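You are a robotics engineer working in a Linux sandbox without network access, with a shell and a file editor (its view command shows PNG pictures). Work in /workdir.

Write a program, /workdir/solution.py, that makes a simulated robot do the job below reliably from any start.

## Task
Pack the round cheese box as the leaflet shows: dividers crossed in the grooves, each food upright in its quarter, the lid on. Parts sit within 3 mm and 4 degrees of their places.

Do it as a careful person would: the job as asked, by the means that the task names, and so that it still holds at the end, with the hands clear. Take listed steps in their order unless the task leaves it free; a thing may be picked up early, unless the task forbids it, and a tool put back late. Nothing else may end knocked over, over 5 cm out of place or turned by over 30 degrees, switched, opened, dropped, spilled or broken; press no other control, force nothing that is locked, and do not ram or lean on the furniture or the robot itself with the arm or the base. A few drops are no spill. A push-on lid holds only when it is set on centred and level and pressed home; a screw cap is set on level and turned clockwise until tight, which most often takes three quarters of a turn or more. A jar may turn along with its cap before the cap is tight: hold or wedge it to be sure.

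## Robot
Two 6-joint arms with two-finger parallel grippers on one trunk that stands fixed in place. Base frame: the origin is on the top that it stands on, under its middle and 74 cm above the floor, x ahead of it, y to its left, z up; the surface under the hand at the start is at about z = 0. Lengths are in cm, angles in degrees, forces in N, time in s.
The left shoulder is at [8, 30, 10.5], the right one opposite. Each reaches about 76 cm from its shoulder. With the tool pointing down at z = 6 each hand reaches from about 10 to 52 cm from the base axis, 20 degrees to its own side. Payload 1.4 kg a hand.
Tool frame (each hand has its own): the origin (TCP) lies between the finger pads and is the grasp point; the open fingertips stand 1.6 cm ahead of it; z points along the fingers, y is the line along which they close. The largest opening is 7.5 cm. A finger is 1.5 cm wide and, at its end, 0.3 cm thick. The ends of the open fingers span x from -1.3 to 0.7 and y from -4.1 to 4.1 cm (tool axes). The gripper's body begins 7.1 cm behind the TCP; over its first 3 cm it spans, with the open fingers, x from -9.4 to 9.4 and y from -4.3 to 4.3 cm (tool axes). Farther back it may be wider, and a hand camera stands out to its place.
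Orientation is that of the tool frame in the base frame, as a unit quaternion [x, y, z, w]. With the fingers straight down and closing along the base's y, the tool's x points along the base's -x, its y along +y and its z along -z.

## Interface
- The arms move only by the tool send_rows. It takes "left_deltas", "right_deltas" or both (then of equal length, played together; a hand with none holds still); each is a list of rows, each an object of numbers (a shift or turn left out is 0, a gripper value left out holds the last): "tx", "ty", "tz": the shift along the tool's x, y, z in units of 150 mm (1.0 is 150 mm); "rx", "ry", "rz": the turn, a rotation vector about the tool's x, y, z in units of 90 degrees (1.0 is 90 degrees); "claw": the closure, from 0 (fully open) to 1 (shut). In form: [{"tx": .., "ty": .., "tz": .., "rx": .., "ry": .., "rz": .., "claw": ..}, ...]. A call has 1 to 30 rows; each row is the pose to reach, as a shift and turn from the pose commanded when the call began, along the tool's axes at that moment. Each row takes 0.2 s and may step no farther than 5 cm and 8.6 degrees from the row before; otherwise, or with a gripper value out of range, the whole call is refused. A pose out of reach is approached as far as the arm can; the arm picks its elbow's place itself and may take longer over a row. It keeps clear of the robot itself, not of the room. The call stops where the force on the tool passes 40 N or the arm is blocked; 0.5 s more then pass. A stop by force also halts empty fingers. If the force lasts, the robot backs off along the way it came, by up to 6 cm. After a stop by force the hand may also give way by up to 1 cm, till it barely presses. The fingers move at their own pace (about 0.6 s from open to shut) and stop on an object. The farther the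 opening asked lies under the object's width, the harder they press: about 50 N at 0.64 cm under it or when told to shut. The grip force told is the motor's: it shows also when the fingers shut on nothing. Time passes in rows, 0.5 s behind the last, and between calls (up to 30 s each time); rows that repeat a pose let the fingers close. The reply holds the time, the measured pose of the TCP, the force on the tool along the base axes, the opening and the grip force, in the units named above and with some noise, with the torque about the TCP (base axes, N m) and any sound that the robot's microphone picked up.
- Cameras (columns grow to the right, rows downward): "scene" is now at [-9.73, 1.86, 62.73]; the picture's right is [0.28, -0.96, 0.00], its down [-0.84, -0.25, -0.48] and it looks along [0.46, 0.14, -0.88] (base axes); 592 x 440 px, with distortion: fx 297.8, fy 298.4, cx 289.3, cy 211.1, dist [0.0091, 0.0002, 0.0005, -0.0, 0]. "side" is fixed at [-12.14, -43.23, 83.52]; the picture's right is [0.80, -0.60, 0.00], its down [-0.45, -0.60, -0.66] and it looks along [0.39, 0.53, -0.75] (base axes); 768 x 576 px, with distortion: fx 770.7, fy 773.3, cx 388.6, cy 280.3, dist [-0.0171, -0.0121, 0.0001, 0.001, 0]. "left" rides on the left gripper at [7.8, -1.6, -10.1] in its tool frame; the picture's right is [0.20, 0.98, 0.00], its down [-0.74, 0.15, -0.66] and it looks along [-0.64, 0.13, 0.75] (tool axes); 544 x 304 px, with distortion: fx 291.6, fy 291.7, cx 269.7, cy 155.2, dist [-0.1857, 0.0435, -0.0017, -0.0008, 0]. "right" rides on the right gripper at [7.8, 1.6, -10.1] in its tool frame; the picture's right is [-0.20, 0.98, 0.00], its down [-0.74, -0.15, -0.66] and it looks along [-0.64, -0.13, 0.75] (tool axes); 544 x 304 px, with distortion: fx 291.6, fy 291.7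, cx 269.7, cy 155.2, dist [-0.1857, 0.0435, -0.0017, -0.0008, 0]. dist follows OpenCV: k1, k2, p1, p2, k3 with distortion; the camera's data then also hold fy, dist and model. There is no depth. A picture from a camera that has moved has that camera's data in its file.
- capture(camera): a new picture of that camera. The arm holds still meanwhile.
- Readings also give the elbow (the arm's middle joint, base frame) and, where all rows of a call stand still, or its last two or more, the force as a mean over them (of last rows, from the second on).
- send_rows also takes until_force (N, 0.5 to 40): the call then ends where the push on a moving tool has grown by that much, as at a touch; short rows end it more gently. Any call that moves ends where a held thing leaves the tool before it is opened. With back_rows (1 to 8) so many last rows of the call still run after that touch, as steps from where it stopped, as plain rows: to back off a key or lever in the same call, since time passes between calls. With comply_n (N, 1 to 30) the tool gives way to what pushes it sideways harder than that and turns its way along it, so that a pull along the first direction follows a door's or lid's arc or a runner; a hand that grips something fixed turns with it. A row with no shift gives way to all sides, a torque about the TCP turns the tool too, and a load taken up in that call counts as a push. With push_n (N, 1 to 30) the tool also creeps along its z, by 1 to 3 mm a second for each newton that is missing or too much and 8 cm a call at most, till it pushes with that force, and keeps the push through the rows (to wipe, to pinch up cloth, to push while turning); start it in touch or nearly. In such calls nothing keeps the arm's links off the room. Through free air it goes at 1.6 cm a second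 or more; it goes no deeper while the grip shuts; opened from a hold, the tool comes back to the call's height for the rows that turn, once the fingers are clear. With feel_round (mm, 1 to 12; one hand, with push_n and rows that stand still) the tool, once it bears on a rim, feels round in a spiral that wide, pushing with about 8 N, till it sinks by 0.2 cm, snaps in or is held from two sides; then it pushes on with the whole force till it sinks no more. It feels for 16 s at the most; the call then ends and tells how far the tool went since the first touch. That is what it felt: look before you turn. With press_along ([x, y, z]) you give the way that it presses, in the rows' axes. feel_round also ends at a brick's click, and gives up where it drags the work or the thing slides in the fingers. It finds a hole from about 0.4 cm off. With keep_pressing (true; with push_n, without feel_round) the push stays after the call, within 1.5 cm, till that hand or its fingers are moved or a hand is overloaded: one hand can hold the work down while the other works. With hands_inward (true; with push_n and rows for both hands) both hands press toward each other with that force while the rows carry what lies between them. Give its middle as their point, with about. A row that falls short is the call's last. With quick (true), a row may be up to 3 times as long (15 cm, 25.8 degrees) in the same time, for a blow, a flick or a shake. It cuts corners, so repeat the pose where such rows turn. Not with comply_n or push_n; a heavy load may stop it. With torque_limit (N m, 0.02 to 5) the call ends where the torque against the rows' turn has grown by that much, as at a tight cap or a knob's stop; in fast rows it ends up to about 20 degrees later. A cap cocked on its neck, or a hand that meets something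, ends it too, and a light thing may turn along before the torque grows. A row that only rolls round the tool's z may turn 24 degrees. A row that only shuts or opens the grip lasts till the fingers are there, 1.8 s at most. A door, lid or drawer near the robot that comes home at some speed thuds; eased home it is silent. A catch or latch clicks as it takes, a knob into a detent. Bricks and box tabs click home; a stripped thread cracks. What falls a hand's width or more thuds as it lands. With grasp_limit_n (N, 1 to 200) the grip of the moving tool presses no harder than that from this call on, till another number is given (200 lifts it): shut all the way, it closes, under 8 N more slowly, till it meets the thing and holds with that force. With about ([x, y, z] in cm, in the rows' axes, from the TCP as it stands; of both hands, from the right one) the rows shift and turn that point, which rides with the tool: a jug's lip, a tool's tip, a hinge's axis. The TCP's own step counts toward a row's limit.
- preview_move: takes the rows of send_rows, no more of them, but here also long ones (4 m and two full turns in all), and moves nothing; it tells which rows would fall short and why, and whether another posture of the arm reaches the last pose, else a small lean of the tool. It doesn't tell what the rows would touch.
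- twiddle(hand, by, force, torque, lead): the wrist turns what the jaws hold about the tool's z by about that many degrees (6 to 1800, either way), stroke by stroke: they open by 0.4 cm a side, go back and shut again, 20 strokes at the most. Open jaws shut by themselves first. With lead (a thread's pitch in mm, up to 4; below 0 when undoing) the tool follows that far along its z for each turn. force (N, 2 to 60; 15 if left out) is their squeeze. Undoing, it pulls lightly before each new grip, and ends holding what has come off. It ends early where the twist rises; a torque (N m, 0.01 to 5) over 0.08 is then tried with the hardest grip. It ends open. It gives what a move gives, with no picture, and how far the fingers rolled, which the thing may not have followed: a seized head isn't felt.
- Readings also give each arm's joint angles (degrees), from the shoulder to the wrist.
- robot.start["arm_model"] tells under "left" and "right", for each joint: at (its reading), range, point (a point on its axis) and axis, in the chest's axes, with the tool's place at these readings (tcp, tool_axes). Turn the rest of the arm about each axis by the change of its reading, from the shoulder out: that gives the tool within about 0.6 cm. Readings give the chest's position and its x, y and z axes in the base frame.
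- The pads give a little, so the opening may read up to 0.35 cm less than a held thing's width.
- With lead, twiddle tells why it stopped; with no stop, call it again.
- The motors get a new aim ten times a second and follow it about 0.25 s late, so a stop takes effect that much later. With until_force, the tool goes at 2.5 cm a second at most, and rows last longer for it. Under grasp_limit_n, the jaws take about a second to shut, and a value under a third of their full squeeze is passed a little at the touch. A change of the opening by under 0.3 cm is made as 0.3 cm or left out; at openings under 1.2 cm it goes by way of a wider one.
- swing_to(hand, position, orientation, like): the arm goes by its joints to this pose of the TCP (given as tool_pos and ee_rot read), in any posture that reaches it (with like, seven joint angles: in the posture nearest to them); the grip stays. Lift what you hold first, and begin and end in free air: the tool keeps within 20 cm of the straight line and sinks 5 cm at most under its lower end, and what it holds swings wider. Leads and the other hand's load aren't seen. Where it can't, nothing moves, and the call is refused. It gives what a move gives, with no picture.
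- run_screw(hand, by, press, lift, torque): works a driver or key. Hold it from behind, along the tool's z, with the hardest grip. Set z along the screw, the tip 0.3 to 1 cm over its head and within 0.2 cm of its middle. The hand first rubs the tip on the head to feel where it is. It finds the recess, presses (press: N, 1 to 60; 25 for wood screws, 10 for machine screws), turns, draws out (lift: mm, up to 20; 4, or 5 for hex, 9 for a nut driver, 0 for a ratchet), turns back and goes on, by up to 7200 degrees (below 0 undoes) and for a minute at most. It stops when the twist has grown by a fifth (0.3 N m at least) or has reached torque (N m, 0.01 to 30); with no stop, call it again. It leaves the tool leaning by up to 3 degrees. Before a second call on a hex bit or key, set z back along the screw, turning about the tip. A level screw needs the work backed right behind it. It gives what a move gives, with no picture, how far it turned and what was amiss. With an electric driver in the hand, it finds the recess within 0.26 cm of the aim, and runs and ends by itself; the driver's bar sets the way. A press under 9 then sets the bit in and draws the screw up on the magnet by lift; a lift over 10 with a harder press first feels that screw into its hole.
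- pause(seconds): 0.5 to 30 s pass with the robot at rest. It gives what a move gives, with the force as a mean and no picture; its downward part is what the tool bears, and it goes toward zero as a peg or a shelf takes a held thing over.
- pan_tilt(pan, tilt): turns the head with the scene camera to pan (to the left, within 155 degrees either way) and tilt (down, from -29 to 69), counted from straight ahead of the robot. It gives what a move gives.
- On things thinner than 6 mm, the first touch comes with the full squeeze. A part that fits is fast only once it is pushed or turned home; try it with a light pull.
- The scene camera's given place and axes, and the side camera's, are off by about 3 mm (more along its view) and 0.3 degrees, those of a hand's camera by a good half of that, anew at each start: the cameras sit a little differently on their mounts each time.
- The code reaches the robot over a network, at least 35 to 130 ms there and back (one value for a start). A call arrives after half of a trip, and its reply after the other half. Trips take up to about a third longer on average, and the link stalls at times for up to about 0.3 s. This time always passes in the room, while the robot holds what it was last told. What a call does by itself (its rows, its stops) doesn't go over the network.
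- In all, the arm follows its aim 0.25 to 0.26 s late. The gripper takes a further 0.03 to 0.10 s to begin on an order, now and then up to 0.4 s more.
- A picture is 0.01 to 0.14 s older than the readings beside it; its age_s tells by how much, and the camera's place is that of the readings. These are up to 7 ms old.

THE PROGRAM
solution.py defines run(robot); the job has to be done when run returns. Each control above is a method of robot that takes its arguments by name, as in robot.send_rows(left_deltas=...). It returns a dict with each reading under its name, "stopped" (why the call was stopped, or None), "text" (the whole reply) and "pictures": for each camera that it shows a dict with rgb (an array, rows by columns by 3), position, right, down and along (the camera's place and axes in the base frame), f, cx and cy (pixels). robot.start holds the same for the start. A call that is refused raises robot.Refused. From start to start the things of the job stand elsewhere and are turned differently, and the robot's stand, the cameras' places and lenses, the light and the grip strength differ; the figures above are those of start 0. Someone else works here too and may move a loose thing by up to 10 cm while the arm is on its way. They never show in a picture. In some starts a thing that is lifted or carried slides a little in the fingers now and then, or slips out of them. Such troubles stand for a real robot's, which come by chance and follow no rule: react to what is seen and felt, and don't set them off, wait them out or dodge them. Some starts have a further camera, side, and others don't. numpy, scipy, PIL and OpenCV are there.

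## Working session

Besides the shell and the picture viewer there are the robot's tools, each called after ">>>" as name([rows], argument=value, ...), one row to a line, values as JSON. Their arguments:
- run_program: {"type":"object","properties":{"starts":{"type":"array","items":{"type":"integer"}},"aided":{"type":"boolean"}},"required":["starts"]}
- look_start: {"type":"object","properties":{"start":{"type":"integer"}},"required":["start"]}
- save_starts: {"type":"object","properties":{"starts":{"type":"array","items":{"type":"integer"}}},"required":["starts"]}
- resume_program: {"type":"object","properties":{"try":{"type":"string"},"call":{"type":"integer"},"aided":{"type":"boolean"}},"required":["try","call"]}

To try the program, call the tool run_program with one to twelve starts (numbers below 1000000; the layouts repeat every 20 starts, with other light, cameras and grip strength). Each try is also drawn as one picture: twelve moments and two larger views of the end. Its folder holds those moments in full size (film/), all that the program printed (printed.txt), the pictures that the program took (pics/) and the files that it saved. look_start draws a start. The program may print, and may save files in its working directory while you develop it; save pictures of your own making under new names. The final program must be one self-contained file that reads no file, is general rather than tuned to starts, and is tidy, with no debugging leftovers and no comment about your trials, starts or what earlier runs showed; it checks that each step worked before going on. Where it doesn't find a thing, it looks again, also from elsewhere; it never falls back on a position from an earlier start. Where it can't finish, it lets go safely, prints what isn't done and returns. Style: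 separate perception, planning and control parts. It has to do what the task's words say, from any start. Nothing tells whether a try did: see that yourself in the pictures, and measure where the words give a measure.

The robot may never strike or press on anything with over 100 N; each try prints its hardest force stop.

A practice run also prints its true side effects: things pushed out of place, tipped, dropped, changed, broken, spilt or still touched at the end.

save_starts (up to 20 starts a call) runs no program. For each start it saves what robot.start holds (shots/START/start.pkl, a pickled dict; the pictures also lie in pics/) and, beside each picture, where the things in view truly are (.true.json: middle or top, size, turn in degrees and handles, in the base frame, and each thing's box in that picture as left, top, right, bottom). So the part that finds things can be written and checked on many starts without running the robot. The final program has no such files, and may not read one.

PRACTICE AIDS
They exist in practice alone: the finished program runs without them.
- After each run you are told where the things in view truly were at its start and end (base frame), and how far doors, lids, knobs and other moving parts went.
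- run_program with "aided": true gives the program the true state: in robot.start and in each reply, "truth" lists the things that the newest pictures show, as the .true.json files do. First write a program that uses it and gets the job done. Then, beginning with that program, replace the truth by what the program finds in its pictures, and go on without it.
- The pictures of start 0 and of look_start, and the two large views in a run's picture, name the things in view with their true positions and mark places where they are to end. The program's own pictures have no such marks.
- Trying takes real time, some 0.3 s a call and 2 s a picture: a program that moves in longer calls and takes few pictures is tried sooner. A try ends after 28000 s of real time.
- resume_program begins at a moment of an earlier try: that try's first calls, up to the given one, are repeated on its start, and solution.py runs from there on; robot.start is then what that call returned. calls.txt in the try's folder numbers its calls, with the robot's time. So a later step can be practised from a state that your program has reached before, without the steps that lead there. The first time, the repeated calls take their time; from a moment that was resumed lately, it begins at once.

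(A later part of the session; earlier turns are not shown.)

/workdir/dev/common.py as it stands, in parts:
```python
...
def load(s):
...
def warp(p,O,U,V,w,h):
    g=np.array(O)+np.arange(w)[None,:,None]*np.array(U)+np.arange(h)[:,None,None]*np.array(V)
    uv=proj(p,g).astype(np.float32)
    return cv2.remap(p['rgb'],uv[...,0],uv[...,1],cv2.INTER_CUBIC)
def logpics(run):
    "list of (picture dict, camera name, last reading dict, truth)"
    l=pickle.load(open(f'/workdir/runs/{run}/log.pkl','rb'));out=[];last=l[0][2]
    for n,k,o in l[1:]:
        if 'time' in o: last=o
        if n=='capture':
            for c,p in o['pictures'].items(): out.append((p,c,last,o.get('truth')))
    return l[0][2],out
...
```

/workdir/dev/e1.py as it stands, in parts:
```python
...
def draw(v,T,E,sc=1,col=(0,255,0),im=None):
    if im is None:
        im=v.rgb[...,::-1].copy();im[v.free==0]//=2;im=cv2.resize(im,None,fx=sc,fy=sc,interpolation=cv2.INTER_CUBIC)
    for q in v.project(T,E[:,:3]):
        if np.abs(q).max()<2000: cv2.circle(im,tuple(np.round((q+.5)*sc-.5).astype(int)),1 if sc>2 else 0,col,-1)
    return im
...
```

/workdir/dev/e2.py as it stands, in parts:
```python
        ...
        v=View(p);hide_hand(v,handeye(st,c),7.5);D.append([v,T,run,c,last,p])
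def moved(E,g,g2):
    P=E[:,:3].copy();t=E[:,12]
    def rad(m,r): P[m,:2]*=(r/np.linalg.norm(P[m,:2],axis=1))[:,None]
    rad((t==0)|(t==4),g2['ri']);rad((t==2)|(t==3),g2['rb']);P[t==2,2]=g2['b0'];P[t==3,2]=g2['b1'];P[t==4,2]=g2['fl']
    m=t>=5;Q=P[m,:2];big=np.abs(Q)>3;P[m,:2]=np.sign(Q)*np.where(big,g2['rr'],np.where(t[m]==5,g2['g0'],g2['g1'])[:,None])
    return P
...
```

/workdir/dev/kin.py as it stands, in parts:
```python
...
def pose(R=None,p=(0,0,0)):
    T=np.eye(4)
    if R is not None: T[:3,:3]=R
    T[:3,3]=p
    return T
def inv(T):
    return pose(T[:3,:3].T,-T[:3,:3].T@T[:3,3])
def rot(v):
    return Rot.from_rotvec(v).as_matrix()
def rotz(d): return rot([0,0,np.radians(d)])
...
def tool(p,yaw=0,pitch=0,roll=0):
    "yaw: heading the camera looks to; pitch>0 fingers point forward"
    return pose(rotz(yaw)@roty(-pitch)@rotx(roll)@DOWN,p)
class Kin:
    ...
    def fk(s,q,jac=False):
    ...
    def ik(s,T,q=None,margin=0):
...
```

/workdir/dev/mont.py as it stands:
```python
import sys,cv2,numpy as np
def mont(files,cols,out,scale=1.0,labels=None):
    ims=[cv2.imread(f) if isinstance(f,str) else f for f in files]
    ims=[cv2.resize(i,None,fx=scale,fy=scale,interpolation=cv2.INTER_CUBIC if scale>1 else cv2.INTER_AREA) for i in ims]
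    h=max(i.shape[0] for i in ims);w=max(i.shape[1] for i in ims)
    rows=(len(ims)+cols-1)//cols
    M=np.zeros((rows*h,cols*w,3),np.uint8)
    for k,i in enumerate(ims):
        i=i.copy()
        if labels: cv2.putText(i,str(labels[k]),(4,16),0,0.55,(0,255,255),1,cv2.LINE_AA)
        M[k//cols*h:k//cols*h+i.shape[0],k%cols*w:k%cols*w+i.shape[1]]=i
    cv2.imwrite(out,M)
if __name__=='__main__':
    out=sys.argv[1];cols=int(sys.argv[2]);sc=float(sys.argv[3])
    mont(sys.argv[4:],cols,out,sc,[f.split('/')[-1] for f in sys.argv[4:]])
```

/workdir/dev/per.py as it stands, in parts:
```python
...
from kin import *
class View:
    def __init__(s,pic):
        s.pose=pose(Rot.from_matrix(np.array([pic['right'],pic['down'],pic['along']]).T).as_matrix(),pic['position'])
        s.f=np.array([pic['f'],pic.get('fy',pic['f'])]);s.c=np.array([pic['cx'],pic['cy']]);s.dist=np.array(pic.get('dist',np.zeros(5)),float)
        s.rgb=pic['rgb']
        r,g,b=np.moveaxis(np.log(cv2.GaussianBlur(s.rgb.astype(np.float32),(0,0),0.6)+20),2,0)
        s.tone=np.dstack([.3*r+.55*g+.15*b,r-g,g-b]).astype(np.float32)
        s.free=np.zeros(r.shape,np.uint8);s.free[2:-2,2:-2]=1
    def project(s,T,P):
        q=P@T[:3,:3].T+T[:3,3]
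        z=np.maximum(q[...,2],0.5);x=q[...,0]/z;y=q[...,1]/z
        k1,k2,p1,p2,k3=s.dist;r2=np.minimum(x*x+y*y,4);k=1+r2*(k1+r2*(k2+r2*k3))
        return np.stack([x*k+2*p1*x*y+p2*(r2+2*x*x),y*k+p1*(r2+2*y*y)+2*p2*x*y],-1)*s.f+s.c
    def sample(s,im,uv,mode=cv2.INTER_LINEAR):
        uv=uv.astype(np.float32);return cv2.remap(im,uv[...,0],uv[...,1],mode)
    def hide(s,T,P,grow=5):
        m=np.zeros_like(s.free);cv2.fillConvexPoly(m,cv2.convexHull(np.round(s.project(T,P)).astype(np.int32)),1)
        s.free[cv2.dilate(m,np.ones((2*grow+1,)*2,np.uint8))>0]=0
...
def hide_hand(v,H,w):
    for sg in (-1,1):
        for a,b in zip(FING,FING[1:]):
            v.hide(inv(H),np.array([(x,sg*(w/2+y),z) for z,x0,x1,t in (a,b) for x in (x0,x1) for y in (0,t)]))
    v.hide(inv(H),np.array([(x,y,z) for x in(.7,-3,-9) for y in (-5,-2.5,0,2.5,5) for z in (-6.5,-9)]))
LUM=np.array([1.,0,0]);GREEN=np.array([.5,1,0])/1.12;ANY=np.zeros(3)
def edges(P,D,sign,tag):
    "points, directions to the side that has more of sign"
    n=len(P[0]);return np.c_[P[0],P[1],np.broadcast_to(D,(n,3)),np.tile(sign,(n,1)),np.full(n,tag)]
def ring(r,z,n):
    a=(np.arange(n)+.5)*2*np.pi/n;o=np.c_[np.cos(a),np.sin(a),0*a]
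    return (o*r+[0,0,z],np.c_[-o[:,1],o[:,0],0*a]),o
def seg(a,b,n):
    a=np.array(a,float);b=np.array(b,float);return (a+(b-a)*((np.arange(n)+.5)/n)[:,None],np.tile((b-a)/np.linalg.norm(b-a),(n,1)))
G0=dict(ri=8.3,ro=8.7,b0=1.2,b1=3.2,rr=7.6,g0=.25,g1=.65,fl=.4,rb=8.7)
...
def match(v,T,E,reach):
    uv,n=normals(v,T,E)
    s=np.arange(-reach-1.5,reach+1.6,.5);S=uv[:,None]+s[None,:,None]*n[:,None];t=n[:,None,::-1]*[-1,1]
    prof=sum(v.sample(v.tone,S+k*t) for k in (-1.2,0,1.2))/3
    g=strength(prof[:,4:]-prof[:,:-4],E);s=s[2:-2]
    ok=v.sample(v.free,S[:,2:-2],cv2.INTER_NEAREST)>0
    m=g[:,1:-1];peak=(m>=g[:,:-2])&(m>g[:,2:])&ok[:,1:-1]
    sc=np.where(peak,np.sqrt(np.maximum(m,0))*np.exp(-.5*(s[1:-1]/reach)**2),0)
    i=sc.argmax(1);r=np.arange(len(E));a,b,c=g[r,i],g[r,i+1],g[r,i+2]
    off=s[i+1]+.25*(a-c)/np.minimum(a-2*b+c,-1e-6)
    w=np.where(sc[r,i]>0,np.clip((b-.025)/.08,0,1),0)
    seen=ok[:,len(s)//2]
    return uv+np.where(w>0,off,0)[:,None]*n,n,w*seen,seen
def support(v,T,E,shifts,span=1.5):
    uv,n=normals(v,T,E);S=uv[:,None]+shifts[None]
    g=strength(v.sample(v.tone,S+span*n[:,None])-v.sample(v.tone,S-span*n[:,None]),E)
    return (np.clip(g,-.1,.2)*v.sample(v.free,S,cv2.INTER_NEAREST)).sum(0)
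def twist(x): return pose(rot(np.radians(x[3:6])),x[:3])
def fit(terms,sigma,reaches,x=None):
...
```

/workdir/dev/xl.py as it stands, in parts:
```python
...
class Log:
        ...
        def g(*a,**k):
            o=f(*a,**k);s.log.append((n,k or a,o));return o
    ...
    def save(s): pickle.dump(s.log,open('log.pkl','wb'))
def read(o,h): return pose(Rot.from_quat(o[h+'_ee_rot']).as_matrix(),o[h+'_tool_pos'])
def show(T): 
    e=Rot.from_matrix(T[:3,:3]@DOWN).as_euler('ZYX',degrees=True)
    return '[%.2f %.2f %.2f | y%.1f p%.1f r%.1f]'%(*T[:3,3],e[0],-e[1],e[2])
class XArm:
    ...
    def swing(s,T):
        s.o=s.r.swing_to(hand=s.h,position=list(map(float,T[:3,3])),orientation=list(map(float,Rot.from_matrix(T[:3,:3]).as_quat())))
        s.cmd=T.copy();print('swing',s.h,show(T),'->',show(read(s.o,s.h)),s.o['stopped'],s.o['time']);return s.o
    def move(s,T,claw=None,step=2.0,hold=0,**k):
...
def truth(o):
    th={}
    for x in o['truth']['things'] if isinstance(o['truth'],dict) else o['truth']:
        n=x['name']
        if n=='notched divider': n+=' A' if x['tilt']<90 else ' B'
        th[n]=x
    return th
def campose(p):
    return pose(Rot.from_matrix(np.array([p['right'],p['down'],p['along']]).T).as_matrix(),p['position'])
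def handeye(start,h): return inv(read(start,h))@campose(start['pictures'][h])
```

```bash
cd /workdir/dev
cat > e4.py <<'E'
from e1 import *
from scipy.optimize import least_squares
D=pickle.load(open('fit_all.pkl','rb'))
def calib(run,h):
    st,_=logpics(run);b=truth(st)['round cheese box'];B=pose(rotz(b['yaw']),b['centre'][:2]+[0])
    K=Kin(st,h);H=handeye(st,h);S=[d for d in D if d[1]==run and d[2]==h]
    rd=[campose(d[4])@inv(H) for d in S];tr=[B@inv(d[0])@inv(H) for d in S]
    Q=[K.ik(T,np.array(d[3][h+'_joint angles'])[K.idx])[0] for T,d in zip(rd,S)]
    sig=[2]*6+[1]*3+[.3]*3+[.2]*3+[.3]*3
    def F(q,x):
        F=K.fk(q+x[:6]);return pose(rot(np.radians(x[9:12]))@F[:3,:3],F[:3,3]+x[6:9])@twist(x[12:18])
    res=lambda x:np.array([np.r_[F(q,x)[:3,3]-U[:3,3],np.degrees(Rot.from_matrix(F(q,x)[:3,:3]@U[:3,:3].T).as_rotvec())] for q,U in zip(Q,tr)])
    x=least_squares(lambda x:np.r_[(res(x)/[.1,.1,.1,.3,.3,.3]).ravel(),x/sig],np.zeros(18),loss='cauchy').x
    return lambda p,last:F(K.ik(campose(p)@inv(H),np.array(last[h+'_joint angles'])[K.idx])[0],x)@H
if __name__=='__main__':
    ims=[]
    run='004_start1';st,P=logpics(run);th=truth(st);f=calib(run,'right')
    R=[x for x in P if x[1]=='right']
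    for i in (-5,-6):
      for n in ('waxed cheddar truckle','cracker stack','herb goat cheese','fig chutney jar'):
        best=None
        p,c,last,_=R[i if n!='waxed cheddar truckle' else i+2];C=f(p,last);q=dict(p,position=C[:3,3],right=C[:3,0],down=C[:3,1],along=C[:3,2])
        o=np.array(th[n]['centre']);d=o-C[:3,3];d/=np.linalg.norm(d);u=np.cross(d,[0,0,1]);u/=np.linalg.norm(u);w=np.cross(d,u);k=.02
        im=warp(q,o-u*4-w*4,u*k,w*k,400,400)[...,::-1].copy()
        pr=lambda X:((C[:3,3]+(X-C[:3,3])*(((o-C[:3,3])@d)/((X-C[:3,3])@d))[:,None]-o)@np.array([u,w]).T+4)/k
        for z in th[n]['foot_top_z']:
            for a in pr(ring(th[n]['size'][0]/2,z,40)[0][0]+[o[0],o[1],0]): cv2.circle(im,tuple(a.astype(int)),1,(0,255,0),-1)
        ims.append(im)
    a=cv2.imread('../runs/002_start0/pics/031_left.png');b=cv2.imread('../runs/003_start11/pics/028_right.png')
    z=lambda i,x,y,w:cv2.resize(i[y:y+w,x:x+w],(400,400),interpolation=cv2.INTER_CUBIC)[::-1,::-1]
    ims+=[z(a,205,60,90),z(a,110,0,130),z(b,235,15,95),z(b,345,0,95)]
    mont(ims,4,'m0.png')
E
python3 e4.py
```

```text
(no output)
```

View /workdir/dev/m0.png

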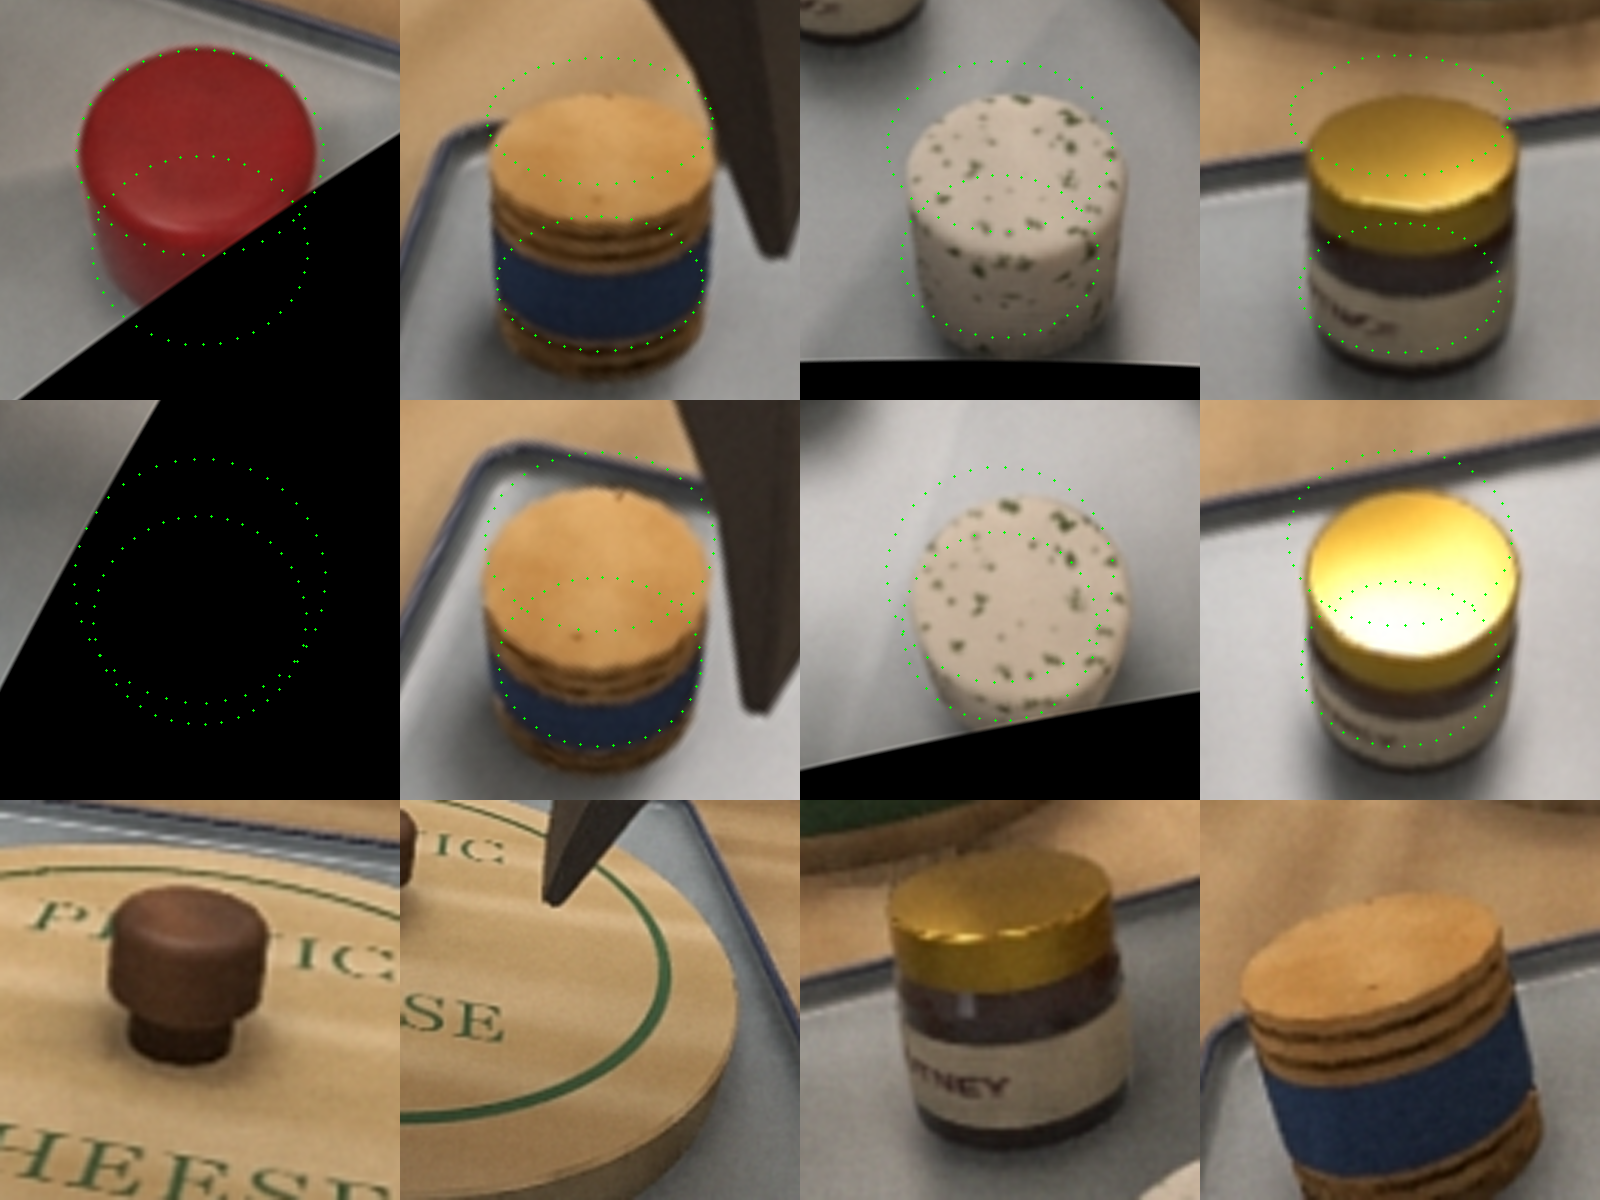

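```bash
cd /workdir/dev; cat >> per.py <<'E'

G0.update(ri=8.32,b0=1.35,b1=3.24,rr=7.54,g0=.225,g1=.72,fl=.5,rb=8.745)
def drum(eye,r,z0,z1,rho,tag,top=True,bottom=True,near=None,n=40):
    "outline of an upright cylinder with rounded edges"
    E=[];d=np.hypot(*eye[:2])
    for z,up,on in ((z1-rho,1,top),(z0+rho,-1,bottom)):
        if not on: continue
        (P,t),o=ring(r-rho,z,n);m=np.cross(t,eye-P);m/=np.linalg.norm(m,axis=1)[:,None];m*=np.sign((m*o).sum(1))[:,None]
        far=o@eye<2.1
        E.append(edges((P+rho*m,t),m,ANY,tag+(up<0))[far if up>0 else ~far])
        if up>0 and near is not None: E.append(edges((P+rho*.7*(o+[0,0,1]),t),[0,0,1],near,tag+2)[~far])
    if d>3:
        for sg in (-1,1):
            a=np.arctan2(eye[1],eye[0])+sg*np.arccos(r/d);o=np.array([np.cos(a),np.sin(a),0])
            E.append(edges(seg(o*r+[0,0,z0+rho],o*r+[0,0,z1-rho],7),o,ANY,tag+3))
    return E
def band(eye,r,z,sign,tag,n=40):
    P,o=ring(r,z,n);return edges(P,[0,0,1],sign,tag)[o@eye>2.1+.2*np.hypot(*eye[:2])]
YEL=np.array([.5,.4,.77])
F0={'waxed cheddar truckle':dict(r=2.3,h=3.8,rho=.4),'herb goat cheese':dict(r=2.1,h=3.6,rho=.25),
    'cracker stack':dict(r=2.12,h=4.1,b0=1.0,b1=3.0),'fig chutney jar':dict(r=2.1,rc=2.05,h=4.3,c=3.4,b0=.5,b1=2.3),
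    'round box lid':dict(r=9.2,h=1.5,g0=7.3,g1=7.6,k=1.3,k0=2.5,k1=4.0)}
def food_edges(eye,name,g):
    if 'ched' in name: E=drum(eye,g['r'],0,g['h'],g['rho'],10)
    if 'goat' in name: E=drum(eye,g['r'],0,g['h'],g['rho'],20)
    if 'crack' in name: E=drum(eye,g['r'],0,g['h'],.05,30,near=LUM)+[band(eye,2.15,g['b0'],-YEL,34),band(eye,2.15,g['b1'],YEL,35)]
    if 'jar' in name: E=drum(eye,g['rc'],g['c'],g['h'],.05,40,bottom=False,near=LUM)[:2]+drum(eye,g['r'],0,3.2,.2,44,top=False)+[band(eye,g['rc'],g['c'],YEL,48),band(eye,g['r'],g['b0'],LUM,49),band(eye,g['r'],g['b1'],-LUM,50)]
    if 'lid' in name:
        E=drum(eye,g['k'],g['k0'],g['k1'],.25,60,n=24)
        P,o=ring(g['r'],g['h'],120);E.append(edges(P,o,ANY,64))
        P,o=ring(g['g0'],g['h'],100);E.append(edges(P,-o,GREEN,65))
        P,o=ring(g['g1'],g['h'],100);E.append(edges(P,o,GREEN,66))
    return np.vstack(E)
def divider_edges(eye,up):
    s=np.sign(eye[1]);E=[]
    for sx in (-1,1):
        E+=[edges(seg((sx*.8,-s*.2,4.4),(sx*7.8,-s*.2,4.4),18),[0,-s,0],ANY,70),edges(seg((sx*.8,s*.2,4.4),(sx*7.8,s*.2,4.4),18),[0,-s,0],LUM,71)]
        if abs(eye[1])>1: E.append(edges(seg((sx*.8,s*.2,0),(sx*7.8,s*.2,0),18),[0,0,-1],ANY,72))
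        y=-s*.2 if sx*eye[0]>8.2 else s*.2
        E.append(edges(seg((sx*8.2,y,.4),(sx*8.2,y,4.0),12),[sx,0,0],ANY,73))
    return np.vstack(E)
E
cat > e5.py <<'E'
from e1 import *
from e4 import calib
np.set_printoptions(precision=2,suppress=True,linewidth=160)
def objs(th,F):
    O=[]
    for n,t in th.items():
        B=pose(rotz(t['yaw']),t['centre'][:2]+[t['foot_top_z'][0]])
        if n in F: O.append((n,B,lambda e,n=n:food_edges(e,n,F[n])))
        if 'divider' in n: O.append((n,B,lambda e,n=n:divider_edges(e,n[-1]=='A')))
        if n=='round cheese box': O.append((n,B,box_edges))
    return O
def allfit(v,C,O,wide=True):
    O=[o for o in O if np.linalg.norm(o[1][:3,3]-C[:3,3])<36]
    if wide:
        sh=np.mgrid[-30:31:2,-30:31:2].reshape(2,-1).T.astype(float)
        sc=sum(support(v,inv(C)@B,m((inv(B)@C)[:3,3]),sh,2) for n,B,m in O);d=sh[sc.argmax()]/v.f
        C=C@pose(None,[-d[0]*20,-d[1]*20,0])
    piv=pose(None,[0,0,18])
    cam=lambda x:C@piv@twist(x)@inv(piv)
    x,S,q,M,r=fit([(v,m,lambda x,B=B:inv(cam(x))@B) for n,B,m in O],[1,1,1,2,2,2],[8,6,5,4,3,2,2] if wide else [3,2])
    return cam(x),q,O
if __name__=='__main__':
    D=[]
    for run in ('004_start1','004_start3','004_start14'):
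        st,P=logpics(run);th=truth(st);f={h:calib(run,h) for h in ('left','right')}
        for p,c,last,_ in P:
            if c=='scene': continue
            v=View(p);hide_hand(v,handeye(st,c),7.5)
            C,q,O=allfit(v,f[c](p,last),objs(th,F0));D.append([v,C,th,run,c,last,p,q])
    keys=[(n,k) for n in F0 for k in F0[n]];F={n:dict(g) for n,g in F0.items()}
    for it in range(5):
        A=np.eye(len(keys))*10;b=np.zeros(len(keys));R={}
        for d in D:
            v,C,th=d[:3];C,q,O=allfit(v,C,objs(th,F),False);d[1]=C;d[7]=q
            if q<.5: continue
            Js=[];Ks=[];rs=[];ws=[]
            for n,B,m in O:
                T=inv(C)@B;eye=inv(T)[:3,3];E=m(eye);tg,nn,w,seen=match(v,T,E,2)
                f=lambda T,E:((v.project(T,E[:,:3])-tg)*nn).sum(1)
                r=f(T,E);Js.append(np.array([(f(twist(e*1e-3)@T,E)-r)/1e-3 for e in np.eye(6)]).T)
                Ks.append(np.array([(f(T,food_edges(eye,n,{**F[n],k:F[n][k]+1e-3}))-r)/1e-3 if n2==n else 0*r for n2,k in keys]).T);rs.append(r);ws.append(w)
                for t in set(E[:,12]): R.setdefault(int(t),[]).extend(np.where(w>.3,r,np.nan)[(E[:,12]==t)&seen])
            r=np.concatenate(rs);k=np.sqrt(np.concatenate(ws)/(1+(r/1.)**2)**2)[:,None];J=np.vstack(Js)*k;K=np.vstack(Ks)*k
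            K=K-J@np.linalg.lstsq(J,K,rcond=None)[0];A+=K.T@K;b+=K.T@(r*k[:,0])
        for (n,k),d in zip(keys,-np.linalg.solve(A,b)): F[n][k]=round(float(F[n][k]+d),3)
    print(F);print(np.array([d[7] for d in D]))
    print({t:'%d %.2f %.2f %.2f'%(len(r),np.mean(np.isfinite(r)),np.nanmedian(r),1.48*np.nanmedian(np.abs(r))) for t,r in sorted(R.items()) if len(r)})
    pickle.dump([d[1:] for d in D],open('fit_all2.pkl','wb'))
    ims=[]
    for d in [d for d in D if d[4]=='right' and d[5]['right_tool_pos'][1]<-5][1::5]+[d for d in D if d[4]=='left' and d[5]['left_tool_pos'][1]>40][:2]:
        im=None
        for n,B,m in objs(d[2],F): im=draw(d[0],inv(d[1])@B,m((inv(B)@d[1])[:3,3]),1.6,im=im)
        ims.append(im[:400])
    mont(ims,2,'m0.png')
E
time python3 e5.py
```

```text
{'waxed cheddar truckle': {'r': 2.208, 'h': 3.796, 'rho': 0.327}, 'herb goat cheese': {'r': 2.099, 'h': 3.524, 'rho': 0.187}, 'cracker stack': {'r': 2.144, 'h': 4.031, 'b0': 1.198, 'b1': 2.811}, 'fig chutney jar': {'r': 2.062, 'rc': 2.008, 'h': 4.207, 'c': 3.221, 'b0': 0.577, 'b1': 2.274}, 'round box lid': {'r': 9.163, 'h': 1.736, 'g0': 7.324, 'g1': 7.604, 'k': 1.244, 'k0': 2.58, 'k1': 4.133}}
[0.85 0.83 0.72 0.78 0.83 0.93 0.89 0.84 0.87 0.94 0.88 0.9  0.89 0.87 0.84 0.85 0.77 0.86 0.94 0.84 0.84 0.87 0.84 0.78 0.76 0.85 0.83 0.89 0.9  0.85 0.82
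 0.83 0.88 0.79 0.79 0.77 0.84 0.88 0.86 0.9  0.86 0.85 0.78 0.85 0.9  0.89 0.88 0.84 0.86 0.87 0.91 0.89 0.83 0.84 0.88 0.83 0.86 0.77 0.86 0.78 0.85 0.84
 0.76 0.71 0.75 0.81 0.84 0.73 0.78 0.83 0.71 0.6  0.66 0.77 0.85 0.81 0.85 0.84 0.84 0.76 0.83 0.87 0.86 0.87 0.9  0.9  0.79 0.88 0.88 0.83 0.86 0.84 0.84
 0.86 0.8  0.94 0.88 0.93 0.85 0.89 0.91 0.86 0.87 0.88 0.94 0.87 0.79 0.77]
{0: '4558 0.99 0.03 0.21', 1: '7336 0.93 0.03 0.49', 2: '952 1.00 0.09 0.23', 3: '1436 0.99 0.03 0.23', 4: '2601 0.82 0.00 0.30', 5: '4535 0.97 -0.02 0.25', 6: '4472 0.91 -0.01 0.20', 10: '242 0.99 -0.03 0.33', 11: '103 0.99 0.24 0.49', 13: '118 0.99 0.26 0.62', 20: '442 1.00 0.07 0.51', 21: '325 0.94 -0.02 0.68', 23: '280 0.95 -0.04 0.52', 30: '319 0.96 -0.30 0.56', 31: '341 0.99 0.57 0.88', 32: '279 0.94 0.16 0.39', 33: '215 1.00 -0.07 0.48', 34: '280 1.00 -0.01 0.30', 35: '260 1.00 -0.03 0.26', 40: '712 0.99 -0.02 0.38', 42: '657 0.81 -0.04 0.63', 45: '688 0.99 0.17 0.61', 47: '507 0.93 0.07 0.81', 48: '582 0.97 -0.01 0.45', 49: '596 0.89 -0.00 0.30', 50: '594 0.99 -0.04 0.41', 60: '62 1.00 0.06 0.18', 61: '82 0.96 -0.13 0.57', 63: '86 0.99 0.07 0.29', 64: '979 0.99 0.14 1.01', 65: '846 0.98 -0.03 0.21', 66: '846 0.99 -0.08 0.30', 70: '1214 0.83 -0.08 0.43', 71: '1235 1.00 0.21 0.35', 72: '1450 0.83 0.33 0.58', 73: '1032 0.95 0.72 1.09'}
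real	0m33.474s
user	0m45.579s
sys	0m0.836s
```

View /workdir/dev/m0.png

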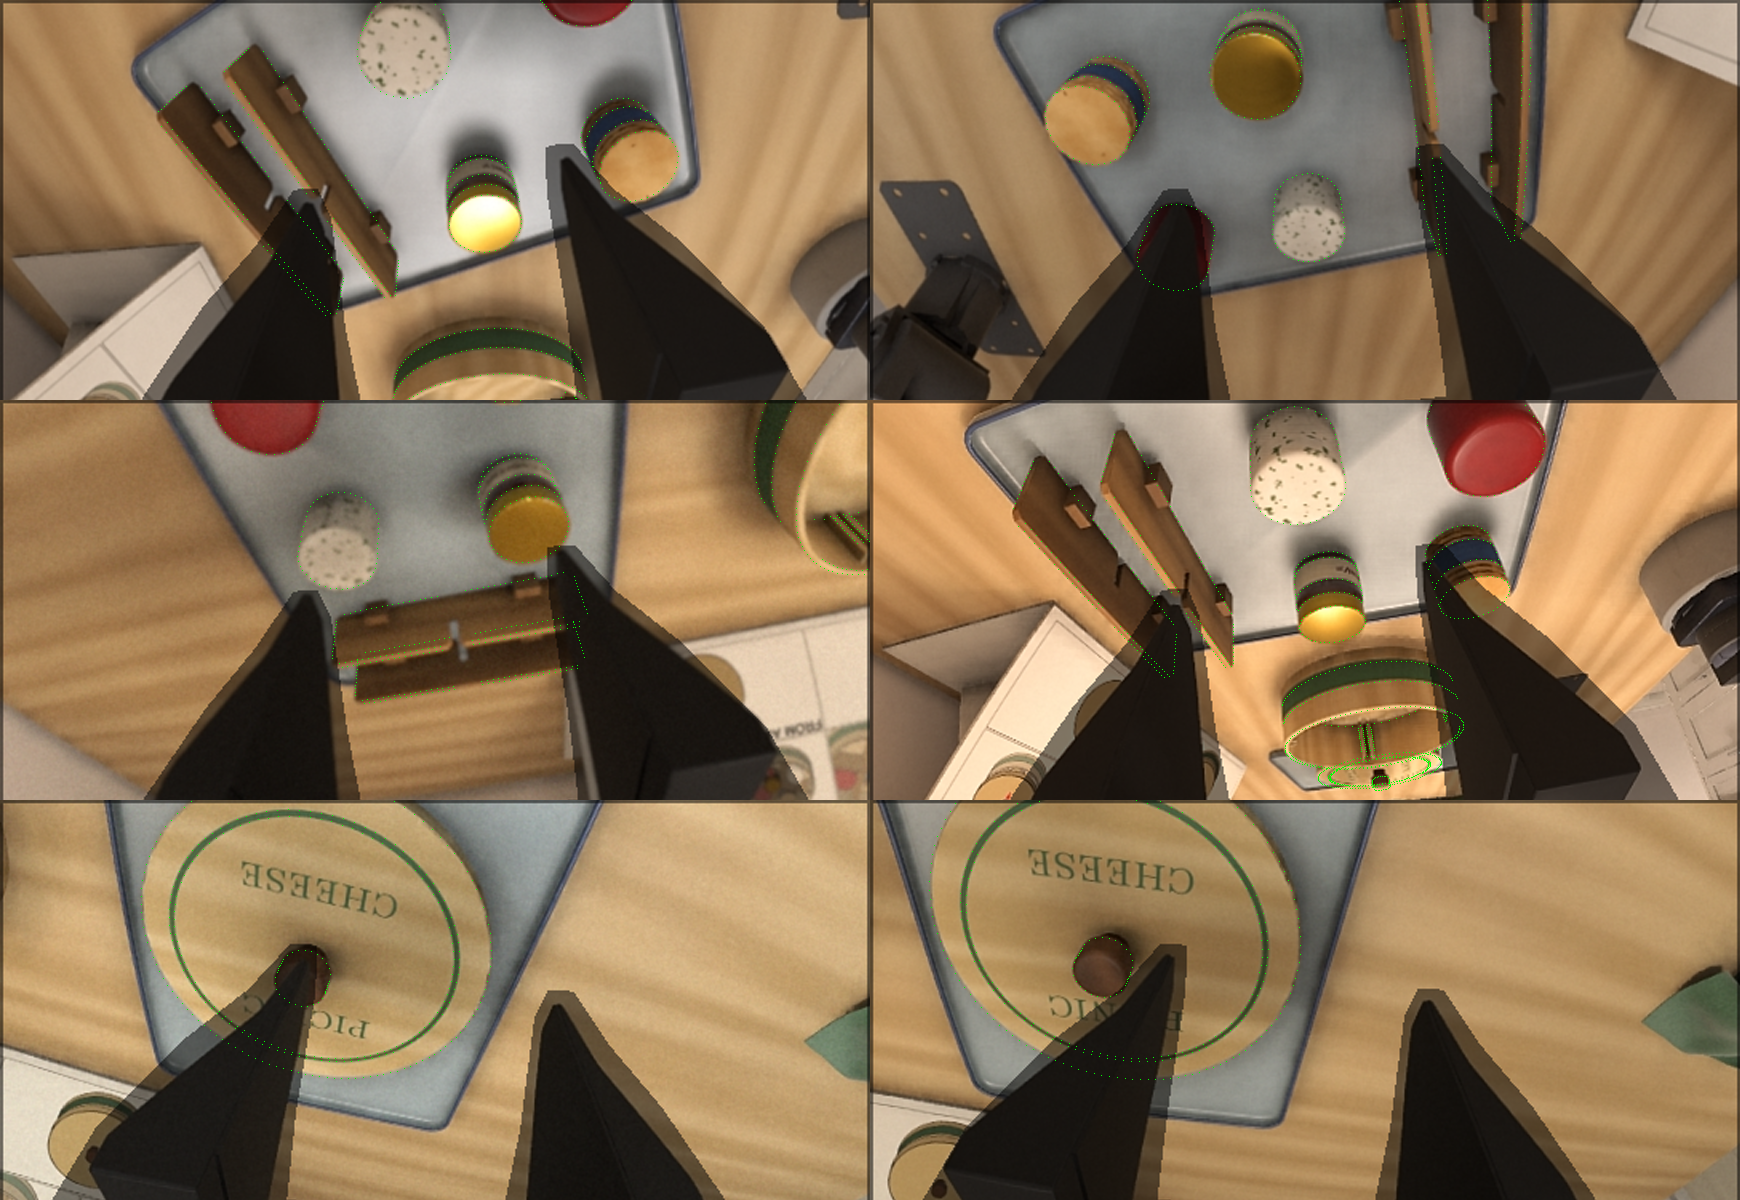

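```bash
cd /workdir/dev; python3 - <<'E'
s=open('per.py').read()
s=s.replace("""        s.free=np.zeros(r.shape""","""        s.lin=cv2.GaussianBlur(((s.rgb.astype(np.float32)+20)/128)**GAM,(0,0),0.6)
        s.free=np.zeros(r.shape""")
s=s.replace("prof=sum(v.sample(v.tone,S+k*t) for k in (-1.2,0,1.2))/3","prof=sum(v.sample(v.lin,S+k*t) for k in (-1.2,0,1.2))/3;prof=prof/prof.mean(1,keepdims=True)@MIX/GAM")
s=s.replace("class View:","import os\nGAM=float(os.environ.get('GAM',1));MIX=np.array([[.3,1,0],[.55,-1,1],[.15,0,-1]])\nclass View:")
open('per.py','w').write(s)
E
(GAM=2.2 python3 e5.py | grep -v '^ *\[\?0\.' > g22.txt; GAM=1 python3 e5.py | grep -v '^ *\[\?0\.' > g1.txt); cat g22.txt g1.txt
cat > e6.py <<'E'
from e1 import *
from scipy.optimize import least_squares
np.set_printoptions(precision=2,suppress=True,linewidth=200)
D=pickle.load(open('fit_all2.pkl','rb'))
for run in ('004_start1','004_start3','004_start14'):
  st,_=logpics(run)
  for h in ('left','right'):
    K=Kin(st,h);H=handeye(st,h);S=[d for d in D if d[2]==run and d[3]==h]
    rd=[campose(d[5])@inv(H) for d in S];tr=[d[0]@inv(H) for d in S]
    Q=[K.ik(T,np.array(d[4][h+'_joint angles'])[K.idx])[0] for T,d in zip(rd,S)]
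    def grav(q):
        T,J,P=K.fk(q,True);M=[(P[1]+P[2])/2,P[2],(P[2]+P[3])/2,P[3],(T@[-4.4,0,-12,1])[:3]];m=[.8,.5,.6,.4,.9];first=[1,1,2,2,5]
        return np.array([sum(J[3:,i]@np.cross(p-P[i],[0,0,-.0981*w]) for p,w,f in zip(M,m,first) if i<=f) for i in range(6)])
    G=[grav(q) for q in Q];e=1e-3
    for name,sig in (('const+tool',[e]*6+[1]*3+[4]*3+[.2]*3+[3]*3+[e]*6),('joints',[3]*6+[e]*3+[e]*3+[.2]*3+[.2]*3+[e]*6),('joints+c',[3]*6+[2]*3+[e]*3+[.2]*3+[.2]*3+[e]*6),('joints+g',[3]*6+[e]*3+[e]*3+[.2]*3+[.2]*3+[1]*6),('joints+g+c',[3]*6+[2]*3+[e]*3+[.2]*3+[.2]*3+[1]*6)):
        def res(x):
            o=[]
            for q,g,U in zip(Q,G,tr):
                F=K.fk(q+x[:6]+x[18:]*g);F=pose(rot(np.radians(x[9:12]))@F[:3,:3],F[:3,3]+x[6:9])@twist(x[12:18])
                o.append(np.r_[F[:3,3]-U[:3,3],np.degrees(Rot.from_matrix(F[:3,:3]@U[:3,:3].T).as_rotvec())])
            return np.array(o)
        x=least_squares(lambda x:np.r_[(res(x)/[.1,.1,.1,.3,.3,.3]).ravel(),x/sig],np.zeros(24),loss='soft_l1').x
        print(run[4:],h[0],name.ljust(11),np.sqrt((res(x)**2).mean(0)),x[np.array(sig)>.5])
E
python3 e6.py
```

```text
{'waxed cheddar truckle': {'r': 2.268, 'h': 3.695, 'rho': 0.273}, 'herb goat cheese': {'r': 2.092, 'h': 3.461, 'rho': 0.143}, 'cracker stack': {'r': 2.158, 'h': 4.05, 'b0': 1.154, 'b1': 2.854}, 'fig chutney jar': {'r': 2.093, 'rc': 2.03, 'h': 4.264, 'c': 3.331, 'b0': 0.675, 'b1': 2.276}, 'round box lid': {'r': 9.134, 'h': 1.682, 'g0': 7.292, 'g1': 7.639, 'k': 1.268, 'k0': 2.528, 'k1': 4.082}}
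{0: '4537 1.00 -0.07 0.24', 1: '7277 0.94 0.10 0.59', 2: '940 0.99 -0.53 0.79', 3: '1418 1.00 -0.39 0.58', 4: '2591 0.79 -0.13 0.29', 5: '4501 0.97 -0.31 0.48', 6: '4440 0.91 -0.17 0.33', 10: '244 0.99 -0.03 0.21', 11: '102 0.99 0.11 0.31', 13: '118 1.00 0.06 0.41', 20: '441 0.99 0.08 0.54', 21: '324 0.90 -0.05 0.82', 23: '280 0.90 -0.04 0.65', 30: '321 1.00 0.00 0.27', 31: '341 0.99 0.09 0.34', 32: '276 0.94 0.00 0.23', 33: '214 1.00 -0.35 0.59', 34: '282 0.99 0.08 0.32', 35: '259 0.94 0.01 0.23', 40: '711 1.00 -0.07 0.26', 42: '655 0.81 -0.07 0.86', 45: '685 0.97 0.12 0.52', 47: '506 0.97 -0.07 0.57', 48: '576 0.90 -0.00 0.27', 49: '592 0.87 0.02 0.23', 50: '591 0.99 0.00 0.21', 60: '63 0.98 0.01 0.24', 61: '81 0.93 -0.09 0.41', 63: '87 1.00 0.07 0.23', 64: '979 0.99 0.09 0.68', 65: '844 0.99 -0.01 0.19', 66: '845 0.99 -0.10 0.31', 70: '1215 0.96 0.06 0.24', 71: '1233 0.98 -0.01 0.22', 72: '1452 0.82 0.08 0.25', 73: '1030 0.97 0.25 0.41'}
{'waxed cheddar truckle': {'r': 2.241, 'h': 3.74, 'rho': 0.303}, 'herb goat cheese': {'r': 2.093, 'h': 3.493, 'rho': 0.162}, 'cracker stack': {'r': 2.153, 'h': 4.041, 'b0': 1.167, 'b1': 2.832}, 'fig chutney jar': {'r': 2.078, 'rc': 2.019, 'h': 4.241, 'c': 3.275, 'b0': 0.627, 'b1': 2.27}, 'round box lid': {'r': 9.148, 'h': 1.709, 'g0': 7.308, 'g1': 7.621, 'k': 1.256, 'k0': 2.554, 'k1': 4.11}}
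{0: '4538 0.99 -0.03 0.22', 1: '7278 0.93 0.06 0.53', 2: '936 1.00 -0.19 0.31', 3: '1413 1.00 -0.20 0.33', 4: '2592 0.80 -0.07 0.27', 5: '4497 0.97 -0.18 0.32', 6: '4436 0.91 -0.10 0.26', 10: '243 0.99 -0.02 0.27', 11: '103 0.99 0.15 0.45', 13: '118 1.00 0.11 0.47', 20: '442 1.00 0.05 0.48', 21: '323 0.93 -0.01 0.79', 23: '280 0.94 -0.01 0.59', 30: '320 0.99 -0.13 0.42', 31: '341 1.00 0.31 0.52', 32: '277 0.94 0.08 0.28', 33: '215 1.00 -0.22 0.53', 34: '281 1.00 0.04 0.29', 35: '259 0.99 -0.01 0.20', 40: '711 1.00 -0.03 0.25', 42: '656 0.81 -0.07 0.79', 45: '686 0.99 0.13 0.53', 47: '508 0.96 -0.01 0.65', 48: '579 0.93 0.01 0.29', 49: '592 0.88 0.02 0.24', 50: '591 1.00 -0.03 0.28', 60: '63 0.98 0.04 0.19', 61: '82 0.95 -0.09 0.50', 63: '86 0.99 0.06 0.30', 64: '978 0.99 0.14 0.86', 65: '844 0.99 -0.01 0.21', 66: '846 0.99 -0.08 0.27', 70: '1212 0.88 0.02 0.25', 71: '1234 1.00 0.10 0.23', 72: '1449 0.82 0.18 0.36', 73: '1029 0.96 0.41 0.62'}
start1 l const+tool  [0.29 0.28 0.39 0.56 1.25 0.74] [-0.64 -0.42 -0.17 -3.94  0.78  3.68  0.15  0.05  0.23]
start1 l joints      [0.12 0.34 0.29 0.38 0.4  0.21] [-0.59 -2.1   3.59 -3.47 -3.78  2.92]
start1 l joints+c    [0.08 0.15 0.1  0.38 0.37 0.21] [-0.92  0.51 -0.69 -1.83 -3.78  2.61 -1.12  0.67  0.05]
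start1 l joints+g    [0.1  0.34 0.12 0.47 0.35 0.2 ] [-0.59 -3.4   9.66 -2.85 -3.75  2.96  0.    0.22 -1.67  2.33  3.08  0.  ]
start1 l joints+g+c  [0.07 0.15 0.09 0.35 0.34 0.2 ] [-0.93  0.04 -0.88 -2.16 -3.76  2.59 -1.09  0.65  0.36 -0.    0.08  0.14  0.82  1.24  0.  ]
start1 r const+tool  [0.06 0.07 0.15 0.41 0.11 0.17] [ 0.    0.22 -0.42 -0.31 -0.53 -0.28 -0.13  0.27 -3.39]
start1 r joints      [0.08 0.09 0.14 0.48 0.27 0.18] [ 0.34  0.35  0.19 -0.45  0.29 -2.92]
start1 r joints+c    [0.06 0.09 0.14 0.47 0.24 0.18] [ 0.08  0.29  0.2  -0.4   0.35 -3.17 -0.11  0.2  -0.14]
start1 r joints+g    [0.08 0.09 0.1  0.37 0.24 0.18] [ 0.34 -0.54 -1.86 -0.42  0.3  -2.92  0.    0.11  0.52  0.15  0.74 -0.  ]
start1 r joints+g+c  [0.06 0.07 0.1  0.34 0.23 0.18] [ 0.12 -0.8  -2.05  0.17  0.37 -3.12 -0.01  0.27 -0.38 -0.    0.12  0.46  0.56  0.74 -0.  ]
start3 l const+tool  [0.09 0.24 0.18 0.9  0.55 0.44] [-0.05 -0.35 -0.11  0.59 -3.03 -0.8  -0.35 -0.27 -3.3 ]
start3 l joints      [0.13 0.16 0.17 0.35 0.39 0.37] [ 1.77 -1.41  1.76 -2.41  2.48  4.05]
start3 l joints+c    [0.08 0.04 0.08 0.38 0.18 0.34] [ 0.55 -0.2  -0.28 -1.68  2.46  2.86 -0.93 -0.16 -0.05]
start3 l joints+g    [0.13 0.17 0.07 0.38 0.23 0.36] [ 1.81 -2.5   2.83 -1.79  2.5   4.09 -0.    0.19 -0.41  1.    3.5  -0.  ]
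start3 l joints+g+c  [0.08 0.05 0.07 0.25 0.11 0.34] [ 0.65 -0.62  0.25 -1.59  2.52  2.96 -0.85 -0.18  0.14  0.    0.05 -0.11  0.74  2.63 -0.  ]
start3 r const+tool  [0.1  0.08 0.17 0.32 0.2  0.35] [-0.12 -0.04 -0.34  0.22 -0.24 -0.55 -0.18  0.23  1.67]
start3 r joints      [0.11 0.11 0.18 0.4  0.26 0.34] [ 0.11 -0.19  0.83 -0.71 -0.02  2.25]
start3 r joints+c    [0.09 0.11 0.13 0.37 0.22 0.35] [-0.08  0.59 -0.26 -0.5  -0.09  2.07 -0.39 -0.27  0.01]
start3 r joints+g    [0.11 0.1  0.1  0.29 0.24 0.33] [ 0.1  -1.25 -1.14 -0.51 -0.03  2.26 -0.    0.14  0.47  0.    1.88  0.  ]
start3 r joints+g+c  [0.09 0.08 0.09 0.29 0.24 0.33] [ 0.09 -0.56 -2.13 -0.25 -0.07  2.24 -0.18 -0.21 -0.03 -0.    0.11  0.51  0.03  1.49  0.  ]
start14 l const+tool  [0.12 0.13 0.14 0.38 0.36 0.23] [-0.26 -0.04 -0.17 -1.32 -0.91  0.88 -0.03  0.08 -2.  ]
start14 l joints      [0.08 0.16 0.16 0.26 0.16 0.2 ] [-0.04 -1.69  2.48 -2.38 -0.72  2.87]
start14 l joints+c    [0.05 0.05 0.06 0.27 0.16 0.2 ] [ 0.08 -0.32 -0.26 -1.04 -0.73  2.98 -0.55  0.46 -0.13]
start14 l joints+g    [0.07 0.17 0.09 0.26 0.17 0.19] [-0.03 -2.24  5.13 -2.   -0.72  2.88 -0.    0.13 -0.76  1.44  1.17  0.  ]
start14 l joints+g+c  [0.04 0.05 0.06 0.26 0.15 0.2 ] [ 0.05 -0.52 -0.05 -1.61 -0.72  2.96 -0.54  0.44  0.18 -0.    0.05  0.09  0.54  0.41  0.  ]
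start14 r const+tool  [0.06 0.05 0.16 0.26 0.11 0.19] [-0.08 -0.1  -0.34 -0.73 -0.34 -0.56 -0.42  0.04 -0.37]
start14 r joints      [0.06 0.06 0.11 0.36 0.21 0.17] [0.25 0.41 0.06 0.16 0.5  0.27]
start14 r joints+c    [0.06 0.07 0.08 0.34 0.2  0.18] [ 0.05  0.96 -0.38 -0.05  0.43  0.07 -0.29 -0.21  0.15]
start14 r joints+g    [0.06 0.05 0.07 0.2  0.15 0.16] [ 0.29 -0.57 -0.5   0.16  0.56  0.31 -0.    0.12  0.14  0.57  0.94  0.  ]
start14 r joints+g+c  [0.06 0.05 0.08 0.19 0.14 0.16] [ 0.13 -0.07 -0.96  0.19  0.52  0.15 -0.19 -0.09  0.    0.    0.09  0.14  0.75  0.73  0.  ]/workdir/dev/per.py:68: RuntimeWarning: invalid value encountered in divide
  prof=sum(v.sample(v.lin,S+k*t) for k in (-1.2,0,1.2))/3;prof=prof/prof.mean(1,keepdims=True)@MIX/GAM
/workdir/dev/per.py:68: RuntimeWarning: invalid value encountered in divide
  prof=sum(v.sample(v.lin,S+k*t) for k in (-1.2,0,1.2))/3;prof=prof/prof.mean(1,keepdims=True)@MIX/GAM
```

```bash
cd /workdir/dev
python3 - <<'E'
s=open('e2.py').read()
a=s.index("for run in");b=s.index("def moved")
s=s[:a]+"""for C,th,run,c,last,p,q in pickle.load(open('fit_all2.pkl','rb')):
    b=th['round cheese box'];B=pose(rotz(b['yaw']),b['centre'][:2]+[0])
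    if np.linalg.norm(np.array(last[c+'_tool_pos'][:2])-B[:2,3])>17: continue
    v=View(p);hide_hand(v,np.linalg.inv(read(last,c))@v.pose,7.5);D.append([v,inv(C)@B,run,c,last,p])
"""+s[b:s.index("pickle.dump")]
open('e2b.py','w').write(s)
E
sed -i 's/+20)\/128)\*\*GAM/+14)\/128)**GAM/; s/prof.mean(1,keepdims=True)@/(prof.mean(1,keepdims=True)+1e-4)@/' per.py; GAM=2.4 python3 e2b.py
cat > x4.py <<'E'
def run(robot):
    import io,contextlib
    r=Log(robot);buf=io.StringIO()
    try:
      with contextlib.redirect_stdout(buf):
        L=XArm(r,'left')
        L.swing(tool([20,1,9],-50,15))
        print(r.preview_move(left_deltas=[{'tx':0.0}]).get('text')[:600])
        for i in range(3): print(show(read(r.pause(seconds=0.5),'left')))
        T=L.cmd.copy()
        for d in ([.1,0,0],[.2,0,0],[.2,.1,0],[.2,.1,.1],[0,0,0],[-.05,0,0]):
            L.move(pose(None,d)@T,hold=0);print('   ',show(read(r.pause(seconds=0.5),'left')))
        L.move(T,claw=1,hold=3)
        L.move(tool([20,1,3.5],-50,15),hold=2)
        o=L.move(tool([20,1,0.5],-50,15),step=.3,until_force=4);print(o['text'].split('\n')[9:11])
        print(show(read(r.pause(seconds=0.5),'left')))
        for i in range(5):
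            L.move(pose(None,[0,0,-.1])@L.cmd,hold=3)
        L.move(pose(None,[0,0,3])@L.cmd,hold=4)
        L.cmd=read(L.o,'left')
        o=L.move(pose(None,[0,0,-5])@L.cmd,step=.3,until_force=8);print(o['text'].split('\n')[9:11])
        L.move(pose(None,[0,0,3])@L.cmd,hold=4)
    finally: r.save();open('out.txt','w').write(buf.getvalue())
E
cat kin.py xl.py x4.py > ../solution.py
```

```text
{'ri': 8.351, 'ro': 8.7, 'b0': 1.226, 'b1': 3.309, 'rr': 7.544, 'g0': 0.264, 'g1': 0.699, 'fl': 0.441, 'rb': 8.751} 0.8695825178129443
{0: (4509, 0.23), 1: (6587, 0.43), 2: (873, 0.18), 3: (1392, 0.15), 4: (1981, 0.26), 5: (4299, 0.13), 6: (3941, 0.16)}
```

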